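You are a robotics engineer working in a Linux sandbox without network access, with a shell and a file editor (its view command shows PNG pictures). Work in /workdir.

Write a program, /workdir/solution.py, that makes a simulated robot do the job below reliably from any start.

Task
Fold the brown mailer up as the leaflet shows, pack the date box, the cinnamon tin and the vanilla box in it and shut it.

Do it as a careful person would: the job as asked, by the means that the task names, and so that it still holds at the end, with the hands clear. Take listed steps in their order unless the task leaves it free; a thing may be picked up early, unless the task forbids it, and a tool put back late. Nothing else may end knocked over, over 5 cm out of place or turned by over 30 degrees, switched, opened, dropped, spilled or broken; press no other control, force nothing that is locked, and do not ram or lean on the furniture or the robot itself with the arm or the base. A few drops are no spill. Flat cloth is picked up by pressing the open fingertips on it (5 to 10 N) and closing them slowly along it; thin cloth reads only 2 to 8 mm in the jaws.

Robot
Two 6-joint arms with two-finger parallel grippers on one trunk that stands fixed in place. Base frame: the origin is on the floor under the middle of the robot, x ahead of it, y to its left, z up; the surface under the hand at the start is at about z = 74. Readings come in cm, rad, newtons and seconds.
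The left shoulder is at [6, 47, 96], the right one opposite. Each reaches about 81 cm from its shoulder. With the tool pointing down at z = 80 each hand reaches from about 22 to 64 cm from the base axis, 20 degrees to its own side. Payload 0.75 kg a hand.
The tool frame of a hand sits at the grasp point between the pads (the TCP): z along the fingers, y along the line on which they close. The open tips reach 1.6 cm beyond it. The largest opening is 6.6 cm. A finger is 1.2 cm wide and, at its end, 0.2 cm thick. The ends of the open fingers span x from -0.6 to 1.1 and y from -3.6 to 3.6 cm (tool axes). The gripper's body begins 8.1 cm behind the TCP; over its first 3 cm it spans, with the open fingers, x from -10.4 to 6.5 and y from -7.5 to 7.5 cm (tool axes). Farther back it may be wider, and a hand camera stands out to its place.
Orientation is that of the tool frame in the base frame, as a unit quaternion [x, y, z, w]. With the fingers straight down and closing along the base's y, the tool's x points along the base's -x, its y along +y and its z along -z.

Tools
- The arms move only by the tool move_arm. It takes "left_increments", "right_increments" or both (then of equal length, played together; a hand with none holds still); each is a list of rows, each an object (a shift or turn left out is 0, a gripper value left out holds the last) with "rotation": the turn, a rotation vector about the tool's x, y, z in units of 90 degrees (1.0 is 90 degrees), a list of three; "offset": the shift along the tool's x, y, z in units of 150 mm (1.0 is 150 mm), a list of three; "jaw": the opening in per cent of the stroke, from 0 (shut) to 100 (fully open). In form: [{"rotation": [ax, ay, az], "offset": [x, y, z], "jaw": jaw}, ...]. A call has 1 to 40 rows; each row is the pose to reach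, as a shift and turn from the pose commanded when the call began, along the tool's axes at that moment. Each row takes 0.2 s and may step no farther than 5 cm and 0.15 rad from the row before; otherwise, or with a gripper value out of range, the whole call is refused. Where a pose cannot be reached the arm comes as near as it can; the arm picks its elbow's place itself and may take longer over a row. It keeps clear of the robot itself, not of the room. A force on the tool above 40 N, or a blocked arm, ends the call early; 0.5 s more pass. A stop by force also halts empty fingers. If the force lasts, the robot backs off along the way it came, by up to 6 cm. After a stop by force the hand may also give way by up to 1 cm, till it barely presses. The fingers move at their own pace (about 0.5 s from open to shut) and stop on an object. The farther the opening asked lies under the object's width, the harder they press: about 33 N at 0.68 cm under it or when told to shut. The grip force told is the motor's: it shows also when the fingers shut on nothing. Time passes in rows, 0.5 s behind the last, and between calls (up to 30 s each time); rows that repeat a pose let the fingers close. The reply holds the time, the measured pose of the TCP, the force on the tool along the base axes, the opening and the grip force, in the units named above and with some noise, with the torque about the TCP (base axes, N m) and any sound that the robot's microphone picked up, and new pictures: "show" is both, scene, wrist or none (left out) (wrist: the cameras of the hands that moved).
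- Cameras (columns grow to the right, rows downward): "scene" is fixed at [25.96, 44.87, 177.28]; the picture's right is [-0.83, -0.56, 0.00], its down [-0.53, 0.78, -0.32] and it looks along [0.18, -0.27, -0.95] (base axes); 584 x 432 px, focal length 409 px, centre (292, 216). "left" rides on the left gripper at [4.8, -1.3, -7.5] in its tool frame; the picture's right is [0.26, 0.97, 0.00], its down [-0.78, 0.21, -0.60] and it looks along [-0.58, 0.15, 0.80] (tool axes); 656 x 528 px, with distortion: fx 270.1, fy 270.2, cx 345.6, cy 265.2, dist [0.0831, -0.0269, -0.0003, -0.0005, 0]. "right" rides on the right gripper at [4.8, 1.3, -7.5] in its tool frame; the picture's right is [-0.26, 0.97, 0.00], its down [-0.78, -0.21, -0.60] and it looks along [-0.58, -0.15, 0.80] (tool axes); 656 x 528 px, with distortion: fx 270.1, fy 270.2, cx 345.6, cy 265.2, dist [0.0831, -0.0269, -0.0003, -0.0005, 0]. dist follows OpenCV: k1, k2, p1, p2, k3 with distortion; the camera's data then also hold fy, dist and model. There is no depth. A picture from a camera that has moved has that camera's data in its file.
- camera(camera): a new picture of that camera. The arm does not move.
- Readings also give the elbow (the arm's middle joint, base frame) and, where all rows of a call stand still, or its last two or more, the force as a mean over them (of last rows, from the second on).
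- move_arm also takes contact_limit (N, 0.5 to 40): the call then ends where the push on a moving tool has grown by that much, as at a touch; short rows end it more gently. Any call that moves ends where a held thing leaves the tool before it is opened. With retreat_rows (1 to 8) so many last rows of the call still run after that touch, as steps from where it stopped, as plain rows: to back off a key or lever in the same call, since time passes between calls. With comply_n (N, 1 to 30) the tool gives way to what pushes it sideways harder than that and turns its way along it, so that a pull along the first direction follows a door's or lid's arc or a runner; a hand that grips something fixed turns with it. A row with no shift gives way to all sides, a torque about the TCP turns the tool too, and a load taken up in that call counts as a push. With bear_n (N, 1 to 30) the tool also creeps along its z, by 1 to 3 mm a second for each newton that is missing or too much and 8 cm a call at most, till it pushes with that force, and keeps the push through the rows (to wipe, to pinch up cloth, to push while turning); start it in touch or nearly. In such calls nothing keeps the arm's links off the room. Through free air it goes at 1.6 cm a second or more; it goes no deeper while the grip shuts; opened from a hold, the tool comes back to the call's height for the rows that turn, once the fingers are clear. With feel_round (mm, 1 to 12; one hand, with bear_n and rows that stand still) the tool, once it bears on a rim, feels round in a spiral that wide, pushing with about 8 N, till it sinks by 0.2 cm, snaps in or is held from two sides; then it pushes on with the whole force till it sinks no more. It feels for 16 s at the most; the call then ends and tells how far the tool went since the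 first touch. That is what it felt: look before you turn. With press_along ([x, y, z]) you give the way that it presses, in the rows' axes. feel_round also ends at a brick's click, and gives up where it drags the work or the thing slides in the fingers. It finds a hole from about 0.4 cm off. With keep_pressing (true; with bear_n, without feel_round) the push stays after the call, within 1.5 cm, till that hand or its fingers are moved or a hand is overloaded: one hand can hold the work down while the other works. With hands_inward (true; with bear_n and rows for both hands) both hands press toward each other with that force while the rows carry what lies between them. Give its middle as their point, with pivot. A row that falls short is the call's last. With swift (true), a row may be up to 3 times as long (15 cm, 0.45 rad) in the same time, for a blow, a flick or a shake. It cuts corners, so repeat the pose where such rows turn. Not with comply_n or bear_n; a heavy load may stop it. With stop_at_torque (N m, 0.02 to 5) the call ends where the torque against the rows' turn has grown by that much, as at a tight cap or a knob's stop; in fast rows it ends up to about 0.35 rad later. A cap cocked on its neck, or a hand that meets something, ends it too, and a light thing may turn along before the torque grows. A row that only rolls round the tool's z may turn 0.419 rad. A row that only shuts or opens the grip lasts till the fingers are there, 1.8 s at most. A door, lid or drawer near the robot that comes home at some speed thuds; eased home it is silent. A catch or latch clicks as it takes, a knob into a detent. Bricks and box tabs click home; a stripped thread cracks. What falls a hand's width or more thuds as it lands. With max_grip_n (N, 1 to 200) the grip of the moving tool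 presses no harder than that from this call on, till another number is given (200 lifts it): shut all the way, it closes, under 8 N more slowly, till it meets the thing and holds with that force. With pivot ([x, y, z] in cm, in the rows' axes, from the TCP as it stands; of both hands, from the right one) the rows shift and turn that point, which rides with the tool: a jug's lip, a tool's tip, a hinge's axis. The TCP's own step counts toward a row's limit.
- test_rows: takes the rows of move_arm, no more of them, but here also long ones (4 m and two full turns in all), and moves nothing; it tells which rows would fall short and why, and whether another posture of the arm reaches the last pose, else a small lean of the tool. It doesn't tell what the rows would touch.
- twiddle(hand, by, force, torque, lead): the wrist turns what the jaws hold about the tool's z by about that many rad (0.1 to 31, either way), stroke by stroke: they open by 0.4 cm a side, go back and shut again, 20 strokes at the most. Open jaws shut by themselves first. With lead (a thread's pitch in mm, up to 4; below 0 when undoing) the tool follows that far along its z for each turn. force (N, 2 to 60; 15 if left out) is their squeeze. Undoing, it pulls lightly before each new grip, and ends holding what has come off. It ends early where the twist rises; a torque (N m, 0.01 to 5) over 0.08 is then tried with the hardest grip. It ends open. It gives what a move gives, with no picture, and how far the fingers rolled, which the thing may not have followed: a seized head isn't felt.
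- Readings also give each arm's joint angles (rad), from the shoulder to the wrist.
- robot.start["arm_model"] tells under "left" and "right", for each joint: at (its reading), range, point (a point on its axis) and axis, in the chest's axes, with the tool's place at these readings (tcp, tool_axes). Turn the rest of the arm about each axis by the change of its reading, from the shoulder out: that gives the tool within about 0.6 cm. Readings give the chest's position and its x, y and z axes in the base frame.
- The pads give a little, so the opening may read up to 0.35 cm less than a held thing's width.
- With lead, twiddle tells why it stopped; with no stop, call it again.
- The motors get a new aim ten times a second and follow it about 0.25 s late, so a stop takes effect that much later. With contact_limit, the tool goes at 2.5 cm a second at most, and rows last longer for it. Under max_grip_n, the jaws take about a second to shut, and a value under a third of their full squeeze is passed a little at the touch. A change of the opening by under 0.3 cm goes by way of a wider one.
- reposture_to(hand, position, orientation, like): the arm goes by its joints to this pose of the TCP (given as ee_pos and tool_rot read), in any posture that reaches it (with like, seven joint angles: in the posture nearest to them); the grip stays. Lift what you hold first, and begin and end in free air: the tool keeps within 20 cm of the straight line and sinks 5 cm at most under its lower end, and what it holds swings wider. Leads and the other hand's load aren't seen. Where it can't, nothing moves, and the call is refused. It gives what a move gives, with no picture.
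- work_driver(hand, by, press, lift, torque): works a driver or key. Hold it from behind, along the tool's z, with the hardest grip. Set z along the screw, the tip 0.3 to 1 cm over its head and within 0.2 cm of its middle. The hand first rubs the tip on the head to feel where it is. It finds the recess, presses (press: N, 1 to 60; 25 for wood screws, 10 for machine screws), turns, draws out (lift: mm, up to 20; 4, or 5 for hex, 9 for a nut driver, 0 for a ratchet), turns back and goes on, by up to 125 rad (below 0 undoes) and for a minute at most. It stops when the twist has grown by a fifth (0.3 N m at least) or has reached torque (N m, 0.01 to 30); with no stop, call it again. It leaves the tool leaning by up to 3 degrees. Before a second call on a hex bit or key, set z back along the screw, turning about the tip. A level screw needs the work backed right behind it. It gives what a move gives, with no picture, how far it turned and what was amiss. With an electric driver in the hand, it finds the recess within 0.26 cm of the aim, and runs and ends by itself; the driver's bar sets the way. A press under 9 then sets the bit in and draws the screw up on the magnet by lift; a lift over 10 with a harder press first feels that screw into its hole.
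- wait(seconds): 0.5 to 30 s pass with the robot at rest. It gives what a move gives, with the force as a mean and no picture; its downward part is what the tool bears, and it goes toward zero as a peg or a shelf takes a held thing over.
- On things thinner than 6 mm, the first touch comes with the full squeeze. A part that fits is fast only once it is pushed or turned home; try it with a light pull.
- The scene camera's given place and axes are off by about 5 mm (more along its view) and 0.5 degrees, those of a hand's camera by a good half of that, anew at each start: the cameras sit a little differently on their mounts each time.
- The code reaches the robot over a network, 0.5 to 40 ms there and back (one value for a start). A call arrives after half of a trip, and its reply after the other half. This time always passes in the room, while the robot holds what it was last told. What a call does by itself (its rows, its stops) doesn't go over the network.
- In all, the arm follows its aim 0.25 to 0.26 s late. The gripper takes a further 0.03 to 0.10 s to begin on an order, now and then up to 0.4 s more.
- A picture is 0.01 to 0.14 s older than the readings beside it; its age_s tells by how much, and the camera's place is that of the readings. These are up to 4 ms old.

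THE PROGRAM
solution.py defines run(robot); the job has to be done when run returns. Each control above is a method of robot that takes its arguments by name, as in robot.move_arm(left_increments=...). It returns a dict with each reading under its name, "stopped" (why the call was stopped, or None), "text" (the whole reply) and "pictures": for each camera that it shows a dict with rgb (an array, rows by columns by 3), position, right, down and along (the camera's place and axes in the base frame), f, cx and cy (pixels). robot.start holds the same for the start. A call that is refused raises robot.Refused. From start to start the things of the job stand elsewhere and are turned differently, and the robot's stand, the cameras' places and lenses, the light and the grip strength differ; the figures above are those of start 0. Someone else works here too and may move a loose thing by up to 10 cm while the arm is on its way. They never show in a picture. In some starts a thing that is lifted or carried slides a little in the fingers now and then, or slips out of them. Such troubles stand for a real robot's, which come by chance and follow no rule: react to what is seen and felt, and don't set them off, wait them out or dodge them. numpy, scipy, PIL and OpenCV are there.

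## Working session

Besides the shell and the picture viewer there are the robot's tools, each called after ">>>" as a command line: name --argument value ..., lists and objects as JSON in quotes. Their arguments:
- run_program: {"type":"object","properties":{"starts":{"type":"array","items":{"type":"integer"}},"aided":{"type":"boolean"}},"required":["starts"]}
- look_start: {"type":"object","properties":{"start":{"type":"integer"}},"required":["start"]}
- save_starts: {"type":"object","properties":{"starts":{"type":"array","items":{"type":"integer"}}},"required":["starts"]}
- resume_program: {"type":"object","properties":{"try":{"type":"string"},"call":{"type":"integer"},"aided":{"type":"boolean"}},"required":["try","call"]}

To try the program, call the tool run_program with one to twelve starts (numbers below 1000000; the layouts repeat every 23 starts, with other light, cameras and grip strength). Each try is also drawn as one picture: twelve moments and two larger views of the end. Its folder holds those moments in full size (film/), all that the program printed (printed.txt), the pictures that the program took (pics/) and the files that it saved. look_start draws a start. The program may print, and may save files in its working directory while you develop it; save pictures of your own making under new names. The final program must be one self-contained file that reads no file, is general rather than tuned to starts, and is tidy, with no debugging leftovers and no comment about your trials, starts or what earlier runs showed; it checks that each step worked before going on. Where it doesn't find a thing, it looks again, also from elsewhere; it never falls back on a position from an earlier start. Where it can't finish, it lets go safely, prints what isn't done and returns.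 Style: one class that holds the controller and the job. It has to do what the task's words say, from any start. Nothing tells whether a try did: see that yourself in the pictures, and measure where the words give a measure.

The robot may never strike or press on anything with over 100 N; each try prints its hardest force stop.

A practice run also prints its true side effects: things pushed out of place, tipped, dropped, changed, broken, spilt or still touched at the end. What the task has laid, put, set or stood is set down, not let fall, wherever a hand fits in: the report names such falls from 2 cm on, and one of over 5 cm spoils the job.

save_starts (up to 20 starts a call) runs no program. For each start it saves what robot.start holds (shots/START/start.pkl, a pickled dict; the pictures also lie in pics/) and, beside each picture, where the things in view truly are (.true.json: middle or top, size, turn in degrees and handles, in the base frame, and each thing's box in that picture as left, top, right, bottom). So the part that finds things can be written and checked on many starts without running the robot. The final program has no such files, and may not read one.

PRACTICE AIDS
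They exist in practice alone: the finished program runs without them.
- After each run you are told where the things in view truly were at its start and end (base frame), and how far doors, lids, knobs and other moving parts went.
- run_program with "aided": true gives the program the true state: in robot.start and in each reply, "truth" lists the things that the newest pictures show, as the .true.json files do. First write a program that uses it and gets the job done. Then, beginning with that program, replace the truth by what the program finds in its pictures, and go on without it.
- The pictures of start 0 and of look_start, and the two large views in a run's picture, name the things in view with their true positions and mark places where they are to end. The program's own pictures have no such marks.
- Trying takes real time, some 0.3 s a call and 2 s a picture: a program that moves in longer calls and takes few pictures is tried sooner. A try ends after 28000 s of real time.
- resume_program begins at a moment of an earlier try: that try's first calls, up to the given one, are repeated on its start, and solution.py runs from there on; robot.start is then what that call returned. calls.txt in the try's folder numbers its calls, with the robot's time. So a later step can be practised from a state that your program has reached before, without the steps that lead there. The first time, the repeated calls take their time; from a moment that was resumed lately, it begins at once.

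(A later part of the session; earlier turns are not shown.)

View /workdir/dev/v.png

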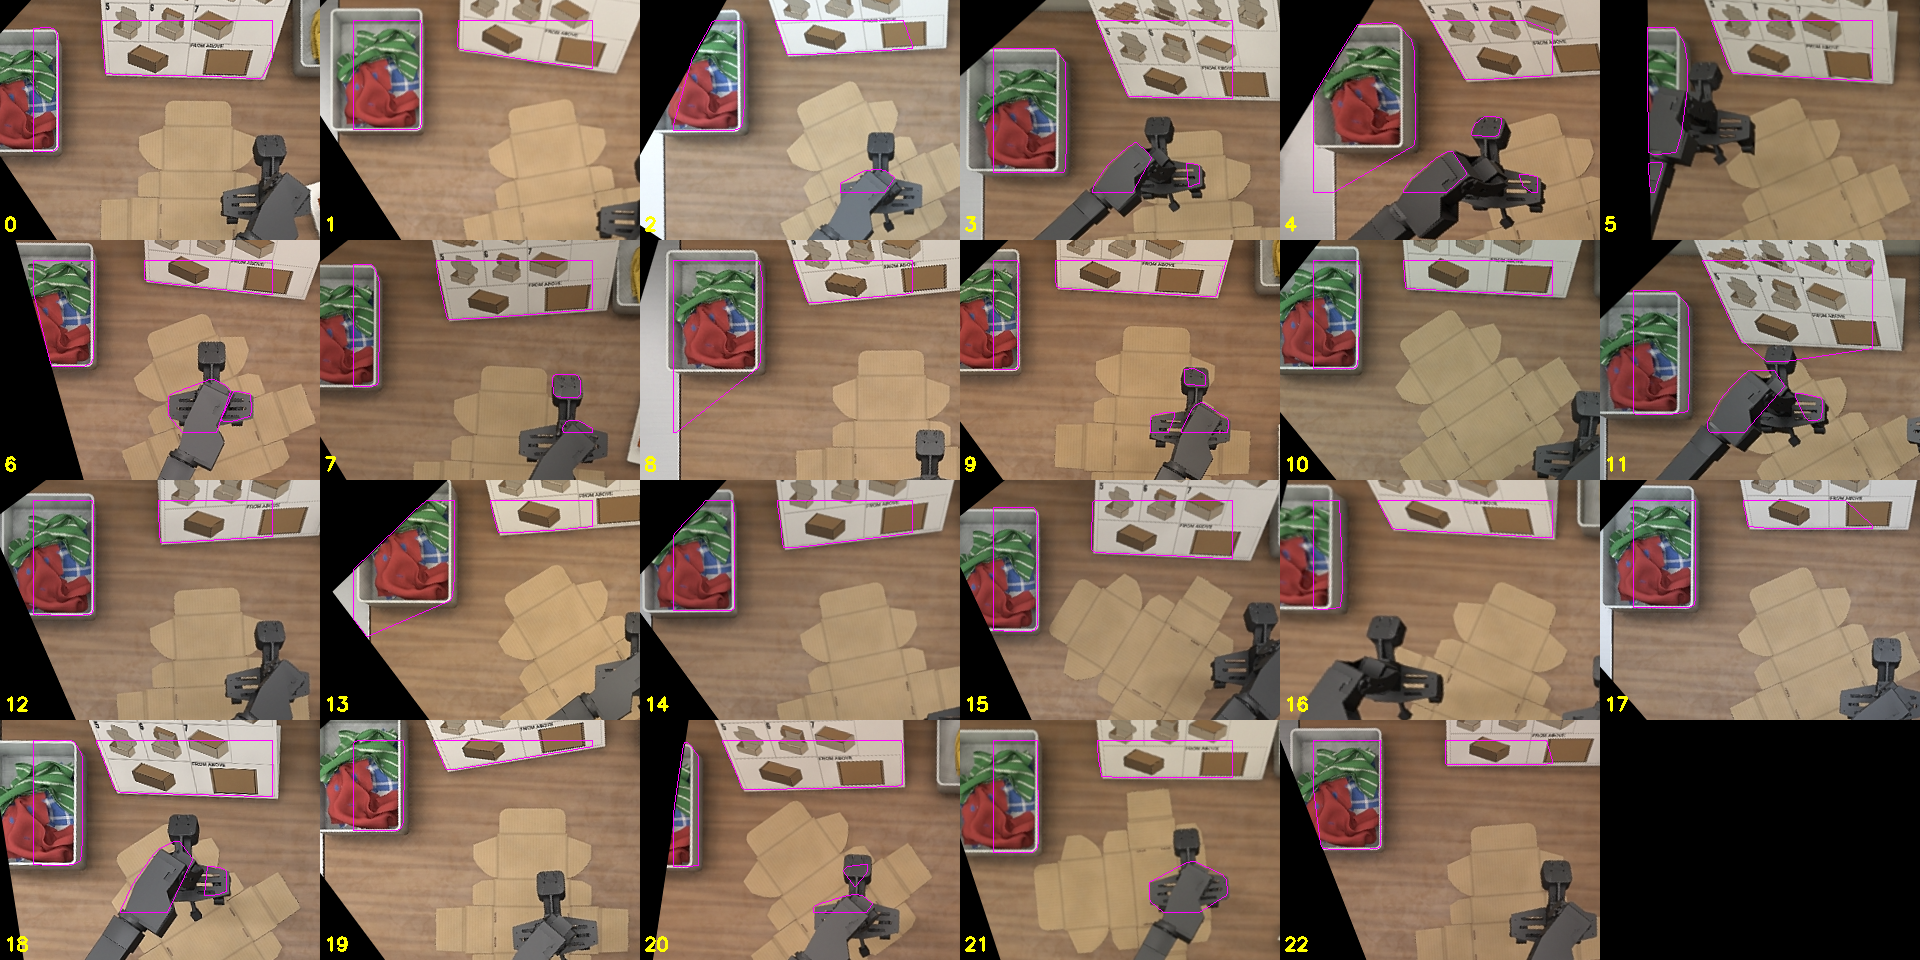

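```bash
cd /workdir; wc -l src/*; cat src/p0_head.py src/p1_arm.py
```

```text
   254 src/p0_head.py
   176 src/p1_arm.py
   148 src/p2_see.py
   198 src/p3_way.py
   176 src/p4_track.py
   165 src/p5_fold.py
   163 src/p6_work.py
   524 src/p7_job.py
  1804 total
"""Folds a roll-end mailer from its flat blank, packs three goods in it and shuts it.

Lengths are in cm and poses are 4 x 4 matrices. The mailer's frame lies on the table under the middle of
its floor: u runs to its right, v toward its lid.
"""
import contextlib
import functools
import itertools
import re

import cv2
import numpy as np
from scipy.ndimage import map_coordinates
from scipy.optimize import least_squares
from scipy.spatial import ConvexHull, cKDTree
from scipy.spatial.distance import cdist
from scipy.spatial.transform import Rotation

HANDS = ("left", "right")
SIDE = {"left": -1, "right": 1}
OTHER = {"left": "right", "right": "left"}
TABLE = 74.0
STAND_FRONT, STAND_BOTTOM, STAND_TOP = 17.7, 77.1, 83.5
UP = np.array([0.0, 0.0, 1.0])

# The arm: links, joint ranges, stiffness (N m per rad) and friction (rad); sag and further friction
# grow with the lever (cm) that the hand's weight has on a joint.
UPPER_ARM, FOREARM, HAND_LENGTH = np.array([5.956, 0.0, 30.0]), 30.0, 19.97
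LOW = np.array([-3.0, -1.77, 0.35, -3.0, -1.79, -3.0])
HIGH = np.array([3.0, 1.19, 3.05, 3.0, 2.15, 3.0])
STIFFNESS = np.array([70.0, 240.0, 240.0, 60.0, 110.0, 50.0])
FRICTION = np.radians([0.22, 0.12, 0.26, 0.15, 0.08, 0.25])
SAG_PER_LEVER, FRICTION_PER_LEVER = np.radians(0.021), np.radians(0.008)
STROKE = 6.6
CREASE = 176
EAR, RAISED_EAR = "left back ear", 8
ATTEMPTS = 6
TIP = np.array([0.4, 0.0, 1.6])

# The outline of the open fingers' ends as the left hand's camera sees it, in the plane of the tips.
FINGER_OUTLINES = ([(-1.37, -3.78), (-0.12, -3.33), (0.92, -3.33), (0.59, -4.28)],
                   [(0.59, 4.53), (0.89, 3.28), (-0.12, 3.28), (-1.44, 4.16)])

# The goods in the order of stacking, with their sizes.
GOODS = {"date box": (10.5, 5.0, 1.7), "cinnamon tin": (8.0, 4.5, 1.6), "vanilla box": (15.0, 3.0, 1.6)}
BOARD = 1.6

# Where the mailer stands (x, y, heading) for each part of the work.
LIFTING, CREASING, FIRST_SIDE = (35, 25, -68), (41, 28, -106), (36, 23, -98)
SECOND_SIDE, PACKING = (35, 18, 64), (33, 11, -5)
PRESS_SPOTS = {"right outer": (14, 0), "left outer": (-14, 0), "right inner": (21, 0), "left inner": (-21, 0),
               "floor": (0, -2), "front": (0, -9), "lid": (0, 20)}
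BOWS = ((0, 0), (3, 0), (0, 4), (5, 5), (-4, 4), (0, 9), (8, 0), (6, 10))

# The blank: the right half of its outline, and its panels as parent, crease point, outward way and shape.
CARD = 0.3
HALF_OUTLINE = [(1.3, -13.45), (10, -13.45), (10.1, -13.3), (13.4, -13.15), (15.75, -11.7), (15.75, -6.65),
                (15.5, -6.45), (15.5, -6.15), (17.63, -6.15), (17.63, -5.85), (25.5, -5.55), (25.5, 5.55),
                (17.63, 5.85), (17.63, 6.15), (15.5, 6.15), (15.5, 6.45), (15.75, 6.65), (15.75, 11.7),
                (13.4, 13.15), (10, 13.35), (9.3, 13.6), (10.5, 13.9), (12, 14.8), (14, 16.7), (15.65, 18.9),
                (15.65, 22.5), (9.3, 24.8), (9.3, 25.39), (8.8, 25.39), (8.8, 30.4), (8.3, 31.65), (7, 32.2),
                (0, 32.2)]
PANELS = {
    "floor": (None, (0, 0), (1, 0), [(-10.32, -6.15), (10.32, -6.15), (10.32, 6.15), (-10.32, 6.15)]),
    "front": ("floor", (0, -6.15), (0, -1), [(-10, -13.45), (10, -13.45), (10, -6.15), (-10, -6.15)]),
    "back": ("floor", (0, 6.15), (0, 1), [(-10, 6.15), (10, 6.15), (10, 13.48), (-10, 13.48)]),
    "lid": ("back", (0, 13.48), (0, 1), [(-9.3, 13.48), (9.3, 13.48), (9.3, 25.39), (-9.3, 25.39)]),
    "flap": ("lid", (0, 25.39), (0, 1), [(-8.8, 25.39), (8.8, 25.39), (8.8, 30.4), (8.3, 31.65), (7, 32.2),
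                                         (-7, 32.2), (-8.3, 31.65), (-8.8, 30.4)]),
}
SIDE_PANELS = {
    "front ear": ("front", 10.0, [(10, -13.3), (13.4, -13.15), (15.75, -11.7), (15.75, -6.5), (10, -6.45)]),
    "back ear": ("back", 10.0, [(10, 6.45), (15.75, 6.5), (15.75, 11.7), (13.4, 13.15), (10, 13.3)]),
    "outer": ("floor", 10.32, [(10.32, -6.15), (17.63, -6.15), (17.63, 6.15), (10.32, 6.15)]),
    "top": ("outer", 17.63, [(17.63, -5.85), (18.31, -5.85), (18.31, 5.85), (17.63, 5.85)]),
    "inner": ("top", 18.31, [(18.31, -5.85), (25.5, -5.55), (25.5, 5.55), (18.31, 5.85)]),
    "wing": ("lid", 9.17, [(9.17, 13.6), (10.5, 13.9), (12, 14.8), (14, 16.7), (15.65, 18.9), (15.65, 22.5),
                           (9.17, 24.8)]),
}
PANELS.update({
    f"{side} {name}": (f"{side} {parent}" if parent in SIDE_PANELS else parent, (sign * crease, 0), (sign, 0),
                       [(sign * u, v) for u, v in shape[::sign]])
    for side, sign in SIDE.items() for name, (parent, crease, shape) in SIDE_PANELS.items()})


def require(condition, otherwise):
    if not condition:
        raise RuntimeError(otherwise)


def unit(vector):
    vector = np.asarray(vector, float)
    return vector / np.linalg.norm(vector, axis=-1, keepdims=True)


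def pose(rotation=np.eye(3), position=(0, 0, 0)):
    matrix = np.eye(4)
    matrix[:3, :3], matrix[:3, 3] = rotation, position
    return matrix


def turn(axis, degrees, point=(0, 0, 0)):
    """The turn about an axis through a point."""
    rotation = cv2.Rodrigues(unit(axis) * np.radians(degrees))[0]
    return pose(rotation, point - rotation @ point)


def shift(vector):
    return pose(position=vector)


def nudge(six):
    """The pose given by three shifts and a rotation vector."""
    return pose(cv2.Rodrigues(np.array(six[3:], float))[0], six[:3])


def on_table(x, y, yaw):
    return nudge(np.array([x, y, TABLE, 0, 0, yaw]))


def footing(frame):
    """The x, y and heading (rad) of a pose."""
    return np.array([*frame[:2, 3], np.arctan2(frame[1, 0], frame[0, 0])])


def place(frame, points):
    return np.asarray(points, float) @ frame[:3, :3].T + frame[:3, 3]


def rocked(box, angle):
    """The mailer's pose when it is rocked back about its back crease."""
    return box @ turn((1, 0, 0), -angle, (0, 6.15, 0))


def tool(point, heading, tilt, roll=0.0, tip=TIP):
    """The tool pose with `tip` at `point`: the fingers point `tilt` degrees from straight down toward
    `heading`; without roll they close level, and the camera is on the side that the hand leans to."""
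    frame = turn(UP, heading) @ turn((0, 1, 0), 180 - tilt) @ turn(UP, roll)
    return shift(point) @ frame @ shift(-np.asarray(tip))


def between(start, end, step=2.5, angle=0.1):
    """Evenly spaced poses after `start` up to `end`."""
    spin = Rotation.from_matrix(start[:3, :3].T @ end[:3, :3]).as_rotvec()
    way = end[:3, 3] - start[:3, 3]
    count = int(max(np.linalg.norm(way) / step, np.linalg.norm(spin) / angle)) + 1
    return [pose(start[:3, :3] @ Rotation.from_rotvec(spin * part).as_matrix(), start[:3, 3] + way * part)
            for part in np.arange(1, count + 1) / count]


def about_z(angle):
    cos, sin = np.cos(angle), np.sin(angle)
    return np.array([[cos, -sin, 0], [sin, cos, 0], [0, 0, 1]])


def about_y(angle):
    cos, sin = np.cos(angle), np.sin(angle)
    return np.array([[cos, 0, sin], [0, 1, 0], [-sin, 0, cos]])


def along_edges(corners, step, shortest=1.0):
    """Points along a counter-clockwise line of corners, with the outward normals there."""
    points, normals = [], []
    for a, b in zip(np.array(corners[:-1], float), np.array(corners[1:], float)):
        length = np.linalg.norm(b - a)
        if length >= shortest:
            count = max(round(length / step), 1)
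            points += [a + (b - a) * (k + 1) / (count + 1) for k in range(count)]
            normals += [np.array([b[1] - a[1], a[0] - b[0]]) / length] * count
    return np.c_[points, np.zeros(len(points))], np.c_[normals, np.zeros(len(points))]


@functools.lru_cache(4096)
def hinge(crease, way, degrees):
    return turn((way[1], -way[0], 0), degrees, (*crease, CARD / 2))


def crease_range(name):
    """The angles between which a crease may come to stand."""
    return (-60, 135) if name.endswith(("ear", "wing")) else (-9, 115)


def panel_frames(folds):
    """Where each panel of the flat blank goes when the creases stand at these angles (degrees)."""
    frames = {None: np.eye(4)}
    for name, (parent, crease, way, _) in PANELS.items():
        frames[name] = frames[parent] @ hinge(crease, way, folds.get(name, 0.0))
    return frames


def scatter(shape, step=1.3):
    """Points on the rim and all over the face of a flat panel."""
    rim = along_edges(shape + shape[:1], step, 0.1)[0][:, :2]
    grid = np.mgrid[-27:27:step, -15:33:step].reshape(2, -1).T
    face = [point for point in grid if cv2.pointPolygonTest(np.float32(shape), tuple(point), False) > 0]
    points = np.vstack([shape, rim, *face])
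    return np.c_[points, np.full(len(points), CARD / 2)]


PANEL_CORNERS = {name: np.c_[panel[3], np.full(len(panel[3]), CARD / 2)] for name, panel in PANELS.items()}
PANEL_POINTS = {name: scatter(panel[3]) for name, panel in PANELS.items()}
PANEL_RIMS = {name: ConvexHull(panel[3]).equations for name, panel in PANELS.items()}


def apart(first, second):
    """How far the floor's corners lie apart between two poses of the mailer."""
    return np.linalg.norm(place(first - second, PANEL_CORNERS["floor"]), axis=1).max()


def over_panel(name, points, margin=0.0):
    """Which points of the blank's drawing lie over a panel."""
    return (points[..., :2] @ PANEL_RIMS[name][:, :2].T + PANEL_RIMS[name][:, 2]).max(-1) < margin


def solid(near, far, slices=4):
    """A tapered box between two rectangles (z, x from, x to, y from, y to): points in it, and its planes."""
    points = np.array([(x, y, z) for z, x0, x1, y0, y1 in np.linspace(near, far, slices)
                       for x in np.linspace(x0, x1, 3) for y in np.linspace(y0, y1, 3)])
    return points, np.unique(ConvexHull(points).equations.round(6), axis=0)


# One half of the hand in the tool's frame: a finger (from its pad), the rail, two cameras and the motor.
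FINGER, FINE_FINGER = (solid((1.6, -0.12, 0.92, 0, 0.15), (-8.1, -2.2, 2.6, 0, 4.2), slices) for slices in (4, 50))
PALM = [solid((-8.1, -2, 2, -1, 7.5), (-10.5, -2, 2, -1, 7.5)),
        solid((-7, 3.5, 6.5, -1, 3), (-10, 1, 6.5, -1, 3)),
        solid((-9, -10.4, -4.5, -1, 2.5), (-14.5, -10.4, -1, -1, 2.5)),
        solid((-10.5, -3.3, 3.3, -1, 3.3), (-23, -3.5, 3.5, -1, 3.5))]
ARM_RADIUS = 4.5
NOTHING = np.zeros((0, 4))


def balls(points, radius=0.0):
    return np.c_[points, np.full(len(points), radius)]


def good_points(name):
    """Points on a good's foot and top."""
    return np.mgrid[-0.5:0.5:7j, -0.5:0.5:3j, 0:2].reshape(3, -1).T * GOODS[name]


def project(view, points):
    """Pixels of points in a view: a picture with its camera's pose under "pose"."""
    local = (np.asarray(points, float) - view["pose"][:3, 3]) @ view["pose"][:3, :3]
    x, y = np.moveaxis(local[..., :2] / np.maximum(local[..., 2:], 1e-3), -1, 0)
    k1, k2 = view.get("dist", (0, 0))[:2]
    square = np.minimum(x * x + y * y, 3.0)
    scale = 1 + k1 * square + k2 * square ** 2
    return np.stack([view["f"] * x * scale + view["cx"], view.get("fy", view["f"]) * y * scale + view["cy"]], -1)


def sample(image, pixels, order=1):
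    return map_coordinates(image, [pixels[..., 1], pixels[..., 0]], order=order, output=np.float32)


class MailerPacker:
    """The controller of the two arms, and the job."""

    def __init__(self, robot):
        self.robot = robot
        self.reply = robot.start
        self.shoulder = {hand: np.array([6.0, -47.0 * SIDE[hand], 96.0]) for hand in HANDS}
        self.zero = {hand: np.zeros(6) for hand in HANDS}
        self.mount = {camera: np.zeros(6) for camera in HANDS + ("scene",)}
        self.aim = {hand: self.joints(hand) for hand in HANDS}
        self.sent = {hand: self.forward(hand, self.aim[hand]) for hand in HANDS}
        self.way = {hand: np.zeros(6) for hand in HANDS}
        self.push = {hand: np.zeros(3) for hand in HANDS}
        self.jaw = {hand: STROKE for hand in HANDS}
        self.tints = None
        self.box = None
        self.folds = {name: 0.0 for name in PANELS}
        self.clutter = NOTHING
        self.held = {}
        self.stands = {}
        self.locked = []
        self.load = None
        self.goods = {}
        self.packed = []

    # ------------------------------------------------------------------------------------- kinematics

    def joints(self, hand):
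        """The joint angles as they truly are."""
        return np.delete(self.reply[f"{hand}_joint angles"], 2) + self.zero[hand]

    def links(self, hand, q):
        """The tool's pose, and a point on each joint's axis with that axis."""
        sign, shoulder = SIDE[hand], self.shoulder[hand]
        base = about_z(sign * q[0])
        forearm = base @ about_y(q[1] + q[2])
        fork = forearm @ about_z(sign * q[3])
        flange = fork @ about_y(q[4]) @ about_z(sign * q[5])
        elbow = shoulder + base @ about_y(q[1]) @ UPPER_ARM
        wrist = elbow + FOREARM * forearm[:, 2]
        points = np.array([shoulder, shoulder, elbow, wrist, wrist, wrist])
        axes = np.array([sign * UP, base[:, 1], base[:, 1], sign * forearm[:, 2], fork[:, 1], sign * flange[:, 2]])
        return pose(flange, wrist + HAND_LENGTH * flange[:, 2]), points, axes

    def forward(self, hand, q):
        return self.links(hand, q)[0]

    def postures(self, hand, target):
        """The two sets of joint angles that give a pose, one for each way of bending the wrist."""
        sign, upper = SIDE[hand], np.linalg.norm(UPPER_ARM)
        crank = np.arctan2(UPPER_ARM[0], UPPER_ARM[2])
        x, y, z = wrist = target[:3, 3] - HAND_LENGTH * target[:3, 2] - self.shoulder[hand]
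        bend = np.arccos(np.clip((wrist @ wrist - upper ** 2 - FOREARM ** 2) / (2 * upper * FOREARM), -1, 1))
        lean = np.arctan2(np.hypot(x, y), z) - np.arctan2(FOREARM * np.sin(bend), upper + FOREARM * np.cos(bend))
        swing = np.arctan2(y, x)
        rest = (about_z(swing) @ about_y(lean + bend)).T @ target[:3, :3]
        return [np.array([sign * swing, lean - crank, bend + crank, sign * np.arctan2(k * rest[1, 2], k * rest[0, 2]),
                          k * np.arccos(np.clip(rest[2, 2], -1, 1)), sign * np.arctan2(k * rest[2, 1], -k * rest[2, 0])])
                for k in (1, -1)]

    def track(self, hand, q, waypoints, step=2.5, angle=0.1):
        """The joint angles along straight lines through the waypoints, starting from `q`."""
        chain, last = [q], self.forward(hand, q)
        for waypoint in waypoints:
            for target in between(last, waypoint, step, angle):
                changes = [(option - chain[-1] + np.pi) % (2 * np.pi) - np.pi for option in self.postures(hand, target)]
                chain.append(chain[-1] + min(changes, key=lambda change: np.abs(change).sum()))
            last = waypoint
        return np.array(chain)

    @staticmethod
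    def leeway(chain):
        """How far (rad) a track stays from the joints' limits and from a sudden swing of the wrist."""
        swing = np.abs(np.diff(chain, axis=0)).max(initial=0)
        return min((chain - LOW).min(), (HIGH - chain).min(), 0.7 - swing)

    def here(self, hand):
        """The tool's true pose."""
        return self.forward(hand, self.joints(hand))

    def aimed(self, hand):
        return self.forward(hand, self.aim[hand])

    # ----------------------------------------------------------------------------------------- motion

    def order(self, hand, q, push):
        """The pose to command so that the soft joints come to `q` and the tool pushes with `push` (N)."""
        frame, points, axes = self.links(hand, q)
        torques = np.cross(axes, place(frame, TIP) - points) @ push / 100
        levers = np.cross(axes, place(frame, (0, 0, -12)) - points) @ -UP
        lag = SAG_PER_LEVER * levers - (FRICTION + FRICTION_PER_LEVER * np.abs(levers)) * self.way[hand]
        return self.forward(hand, q - self.zero[hand] - lag + torques / STIFFNESS)

    def steer(self, hand, q, moving=True):
        """Notes the way that each joint has been moving, which its friction works against."""
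        self.way[hand] = np.clip(self.way[hand] + moving * (q - self.aim[hand]) / 0.002, -1, 1)
        self.aim[hand] = q

    def leg(self, hand, last, waypoint, force, jaw, step):
        """The poses and openings to command on a straight way; the push and the opening change evenly."""
        chain, orders = self.track(hand, self.aim[hand], [waypoint], step), [last]
        if (chain < LOW - 0.05).any() or (chain > HIGH + 0.04).any():
            self.resume(hand)
            raise RuntimeError(f"the {hand} hand cannot reach")
        for q, part in zip(chain[1:], np.linspace(self.push[hand], force, len(chain))[1:]):
            self.steer(hand, q)
            orders += between(orders[-1], self.order(hand, q, part), max(1.5 * step, 1.5), 0.14)
        openings = np.linspace(self.jaw[hand], jaw, len(orders))
        self.push[hand], self.jaw[hand] = np.array(force, float), float(jaw)
        return list(zip(orders, openings))[1:]

    def drive(self, ways, step=2.5, hold=0, **options):
        """Takes one hand, or both in step, through waypoints, each with a push and an opening."""
        orders = {hand: [(self.sent[hand], self.jaw[hand])] for hand in ways}
        for stage in zip(*ways.values()):
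            legs = {hand: self.leg(hand, orders[hand][-1][0], *goal, step) for hand, goal in zip(ways, stage)}
            count = max(map(len, legs.values()))
            for hand, leg in legs.items():
                orders[hand] += [leg[k * len(leg) // count] for k in range(count)]
        self.play({hand: rows[1:] + rows[-1:] * hold for hand, rows in orders.items()}, options)

    def move(self, hand, *waypoints, push=(0, 0, 0), jaw=None, **options):
        jaw = self.jaw[hand] if jaw is None else jaw
        self.drive({hand: [(frame, push, jaw) for frame in waypoints or [self.aimed(hand)]]}, **options)

    def play(self, orders, options):
        """Sends poses and openings as rows. A stop because card has left fingers that only push it does not count."""
        while any(orders.values()):
            rows = {hand: self.rows(self.sent[hand], part[:40]) for hand, part in orders.items()}
            count = min(map(len, rows.values()))
            self.reply = self.robot.move_arm(**{f"{hand}_increments": part[:count] for hand, part in rows.items()}, **options)
            stop = self.reply["stopped"] or ""
            slip = re.match(r"stopped in row (\d+) \((\w+) hand\): the held thing left", stop)
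            if slip and list(orders) == [slip[2]] and slip[2] not in self.held and not self.load:
                hand, rest = slip[2], orders[slip[2]][int(slip[1]) - 1:]
                self.sent[hand] = self.forward(hand, self.joints(hand) - self.zero[hand])
                orders = {hand: [(frame, rest[0][1]) for frame in between(self.sent[hand], rest[0][0])] + rest[1:]}
            elif stop or "out of reach" in self.reply["text"]:
                for hand in orders:
                    self.resume(hand)
                require(not stop, stop)
                return
            else:
                self.sent.update({hand: part[count - 1][0] for hand, part in orders.items()})
                orders = {hand: part[count:] for hand, part in orders.items()}

    @staticmethod
    def rows(start, orders):
        """The rows of one call, which ends before its turn comes near half a circle."""
        rows = []
        for frame, opening in orders:
            row = np.linalg.inv(start) @ frame
            spin = Rotation.from_matrix(row[:3, :3]).as_rotvec() / (np.pi / 2)
            rows.append({"offset": (row[:3, 3] / 15).tolist(), "rotation": spin.tolist(),
                         "jaw": float(np.clip(100 * opening / STROKE, 0, 100))})
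            if np.linalg.norm(spin) > 1.6:
                break
        return rows

    def resume(self, hand):
        """After a stop the robot takes the measured pose as its command."""
        self.aim[hand], self.push[hand] = self.joints(hand), np.zeros(3)
        self.sent[hand] = self.forward(hand, self.aim[hand] - self.zero[hand])

    def swing(self, hand, goal):
        """Goes to these joint angles by turning all joints evenly."""
        for q in np.linspace(self.aim[hand], goal, int(np.abs(goal - self.aim[hand]).max() / 1.0) + 2)[1:]:
            self.steer(hand, q)
            self.sent[hand] = target = self.order(hand, q, np.zeros(3))
            self.reply = self.robot.reposture_to(
                hand=hand, position=target[:3, 3].tolist(), like=np.insert(q, 2, 0).tolist(),
                orientation=Rotation.from_matrix(target[:3, :3]).as_quat().tolist())
            if self.reply["stopped"]:
                self.resume(hand)
                raise RuntimeError(f"the {hand} arm was stopped on its way")
```

```bash
cd /workdir; cat src/p3_way.py
```

```text
    # ------------------------------------------------------------------------------------ keeping clear

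    def arm_points(self, hand, q, jaw):
        """The fingers, the rest of the hand and the arm's links, as balls."""
        frame, joints, _ = self.links(hand, q)
        fingers, palm = (place(frame, np.vstack([half, half * (1, -1, 1)]))
                         for half in (FINGER[0] + (0, jaw / 2, 0), np.vstack([part[0] for part in PALM])))
        links = np.vstack([np.linspace(joints[3], joints[2], 8), np.linspace(joints[2], joints[0], 8)])
        return balls(fingers), balls(palm), balls(links, ARM_RADIUS)

    def panel(self, name, state={}):
        """Where a panel of the blank's drawing is. A state may name other folds and another place of the box."""
        return state.get("box", self.box) @ panel_frames({**self.folds, **state})[name]

    def card_points(self, state={}, names=PANELS):
        """Points all over these panels of the mailer."""
        if self.box is None or not names:
            return NOTHING
        box, frames = state.get("box", self.box), panel_frames({**self.folds, **state})
        return balls(np.vstack([place(box @ frames[name], PANEL_POINTS[name]) for name in names]), CARD / 2)

    def assume(self, state):
        self.box = state.get("box", self.box)
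        self.folds = {name: state.get(name, angle) for name, angle in self.folds.items()}

    @contextlib.contextmanager
    def imagining(self, state):
        before = dict(self.folds, box=self.box)
        self.assume(state)
        try:
            yield
        finally:
            self.assume(before)

    def surroundings(self, hand):
        """All that a hand must keep off besides the mailer."""
        other = OTHER[hand]
        return np.vstack([self.clutter, *self.arm_points(other, self.aim[other], self.jaw[other])])

    def clearance(self, hand, q, jaw, things, touched=NOTHING):
        """How near (cm) the arm comes to the table, the stand and things; the fingers may meet `touched`."""
        frame = self.forward(hand, q)

        def gap(others, solids, inner):
            local = (others[:, :3] - frame[:3, 3]) @ frame[:3, :3]
            near = np.abs(local + (0, 0, 10)).max(1) < 22
            local = local[near]
            local[:, 1] = np.abs(local[:, 1]) - inner
            return min(((planes[:, :3] @ local.T + planes[:, 3:]).max(0) - others[near, 3]).min(initial=9)
                       for _, planes in solids)

        fingers, palm, links = self.arm_points(hand, q, jaw)
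        column = balls(self.shoulder[hand] - np.outer((0, 5, 10), UP), 6.0)
        everything = np.vstack([things, touched])
        parts = np.vstack([fingers, palm, links[:12]])
        stand = np.hypot(np.maximum(parts[:, 0] - STAND_FRONT, 0), np.maximum(parts[:, 2] - STAND_TOP, 0))
        tall = everything[everything[:, 2] + everything[:, 3] > links[:, 2].min() - 9]
        arm = cdist(links[:, :3], tall[:, :3]) - tall[:, 3] - ARM_RADIUS
        return min(gap(things, [FINGER], jaw / 2), gap(np.vstack([everything, column]), PALM, 0), arm.min(initial=9),
                   (stand - parts[:, 3]).min() - 0.5, palm[:, 2].min() - TABLE, links[:, 2].min() - ARM_RADIUS - TABLE,
                   fingers[:, 2].min() - TABLE + 3 * (len(touched) > 0))

    def travel(self, hand, goal):
        """Takes the arm to these joint angles by a way that is clear."""
        things, start = np.vstack([self.surroundings(hand), self.card_points()]), self.aim[hand]

        def room(q):
            gap = self.clearance(hand, q, self.jaw[hand], things)
            if hand == "right" and self.load:
                points = place(self.forward(hand, q) @ self.load["in hand"], good_points(self.load["name"]))
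                gap = min(gap, (cdist(points, things[:, :3]) - things[:, 3]).min() - 0.5, points[:, 2].min() - TABLE)
            return gap

        def clear(a, b):
            for q in np.linspace(a, b, int(np.abs(b - a).max() / 0.05) + 2):
                margins = [end + 4 * np.abs(q - at).max() for end, at in zip(ends, (start, goal))]
                if room(q) < min(2.5, *margins):
                    return False
            return True

        ends = [room(q) - 0.3 for q in (start, goal)]
        raised = [[q - (0, lift, 0, 0, 0, 0) for q in (start, goal)] for lift in (0.15, 0.3, 0.5, 0.8)]
        routes = [[]] + [route for pair in raised for route in (pair[:1], pair[1:], pair)]
        chance = np.random.default_rng(0)
        routes += [[np.clip(q + chance.normal(0, (0.25, 0.25, 0.3, 0.5, 0.5, 0.5)), LOW, HIGH) for q in raised[k % 4]]
                   for k in range(300)]
        for route in routes:
            stops = [start, *route, goal]
            if all(clear(a, b) for a, b in zip(stops, stops[1:])):
                for q in stops[1:]:
                    self.swing(hand, q)
                return
        raise RuntimeError(f"the {hand} arm has no clear way")

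    def card_gap(self, state):
        """How near (cm) the mailer comes to the stand and to the goods on their board."""
        points = self.card_points(state)[:, :3]
        stand = np.hypot(np.maximum(points[:, 0] - STAND_FRONT, 0),
                         np.maximum(np.maximum(points[:, 2] - STAND_TOP, STAND_BOTTOM - points[:, 2]), 0))
        return min(stand.min(), cKDTree(points).query(self.clutter[:, :3], distance_upper_bound=9)[0].min(initial=9))

    def vetted(self, hand, plans, things=None, margin=0.8):
        """Those plans that the arm can follow clear of everything, each with its joint angles. A plan has steps:
        a tool pose, an opening and the mailer's state. It names the panels that the fingers touch, and may say
        that it goes on from given joint angles, and which poses must be in reach later."""
        things = self.surroundings(hand) if things is None else things
        for plan in plans:
            path, jaws, states = zip(*plan["steps"])
            touch = plan.get("touch", ())
            rest = plan.get("avoid", [name for name in PANELS if name not in touch])
            if "from" in plan:
                chains = [self.track(hand, plan["from"], path, 99, 9)[1:]]
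            else:
                chains = [self.track(hand, q, path[1:], 99, 9) for q in self.postures(hand, path[0])
                          if self.leeway(q[None]) > 0.03]
            chains = [chain for chain in chains if self.leeway(chain) > 0.03
                      and self.leeway(self.track(hand, chain[-1], plan.get("later", ()), 5, 0.25)) > 0.03]
            chains.sort(key=lambda chain: 0.02 * np.abs(chain[0] - self.aim[hand]).sum() - min(self.leeway(chain), 0.3))
            for chain in chains:
                if all(self.clearance(hand, q, jaw, np.vstack([things, self.card_points(state, rest)]),
                                      self.card_points(state, touch)) > margin
                       for q, jaw, state in list(zip(chain, jaws, states))[::-1]):
                    yield dict(plan, chain=chain, path=path)
                    break

    def approach(self, hand, plans, things=None):
        """Goes to the start of the first plan that the arm can follow, and returns it."""
        for plan in self.vetted(hand, plans, things):
            self.travel(hand, plan["chain"][0])
            return plan
        raise RuntimeError(f"the {hand} hand cannot get to its work")

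    @staticmethod
    def stay_at(frame):
        return {"steps": [(frame, STROKE, {})]}

    def follow(self, hand, steps, **options):
        self.follow_all({hand: steps}, **options)

    def follow_all(self, plans, **options):
        """Takes one hand or both through steps of their plans."""
        self.drive({hand: [(frame, state.get("push", np.zeros(3)), jaw) for frame, jaw, state in steps]
                    for hand, steps in plans.items()}, **options)
        for steps in plans.values():
            self.assume(steps[-1][2])

    def bearing(self, hand, point):
        """The heading (degrees) from the shoulder to a point."""
        x, y, _ = point - self.shoulder[hand]
        return np.degrees(np.arctan2(y, x))

    def park(self, hand):
        """Takes the hand aside, out of the scene camera's view of the work."""
        self.approach(hand, [self.stay_at(tool((32, -60 * SIDE[hand], TABLE + 26), -25 * SIDE[hand], 5))])

    # ------------------------------------------------------------------------------------ calibration

    def viewpoints(self, hand, target, roll, tilt, height):
        """Tool poses from which the hand's camera looks at a point on the table, or as near it as it can."""
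        axis = np.array([-0.58, -0.15 * SIDE[hand], 0.8])
        home = unit((self.shoulder[hand] - target) * (1, 1, 0))
        for back in (0, 5, 10, 15, 20, -6, -12):
            for swerve in (0, 25, -25):
                frame = tool(target + back * home + height * UP, self.bearing(hand, target) + swerve, tilt, roll)
                eye, sight = place(frame, (4.8, 0, -7.5)), frame[:3, :3] @ axis
                seen = eye + sight * (eye[2] - TABLE) / max(-sight[2], 0.6)
                yield self.stay_at(shift((target + back * home - seen) * (1, 1, 0)) @ frame)

    def calibrate(self):
        """Learns where hands and cameras truly are from pictures of the flat blank."""
        stations = ((0, 0, 16, 4), (75, 20, 12, 8), (0, 25, 12, 14), (-75, 35, 10, 0), (-70, 0, 16, 12),
                    (0, -15, 12, -3), (90, 45, 12, 2))
        for hand in HANDS:
            self.move(hand, jaw=STROKE)
            self.park(hand)
        sightings, fingers = [self.find_blank()], []
        for hand in HANDS:
            views = []
            for roll, tilt, height, v in stations:
                try:
                    self.approach(hand, self.viewpoints(hand, place(self.box, (0, v, 0)), roll, tilt, height))
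                except RuntimeError:
                    continue
                views.append(self.look(hand))
                yaw = footing(self.box)[2]
                frame = self.search_blank(views[-1], self.box[:2, 3], 8, yaw + np.radians(np.arange(-12, 13, 2)))
                match = self.fit_blank(views[-1], frame, np.array([1, 1, 1, 0.05, 0.05, 0.05]))[1]
                if len(match[0]) > 60:
                    sightings.append((views[-1], match))
            require(len(views) > 2, f"the {hand} hand cannot get over the blank")
            fingers.append((views[0], self.match_fingers(views)))
            self.park(hand)
        before = self.box
        sightings.append(self.find_blank())
        require(np.abs(place(self.box, PANEL_POINTS["lid"]) - place(before, PANEL_POINTS["lid"])).max() < 0.5, "the blank has been moved")
        require(self.adjust(sightings, fingers) < 1.2, "the cameras do not agree")
        self.find_goods()
```

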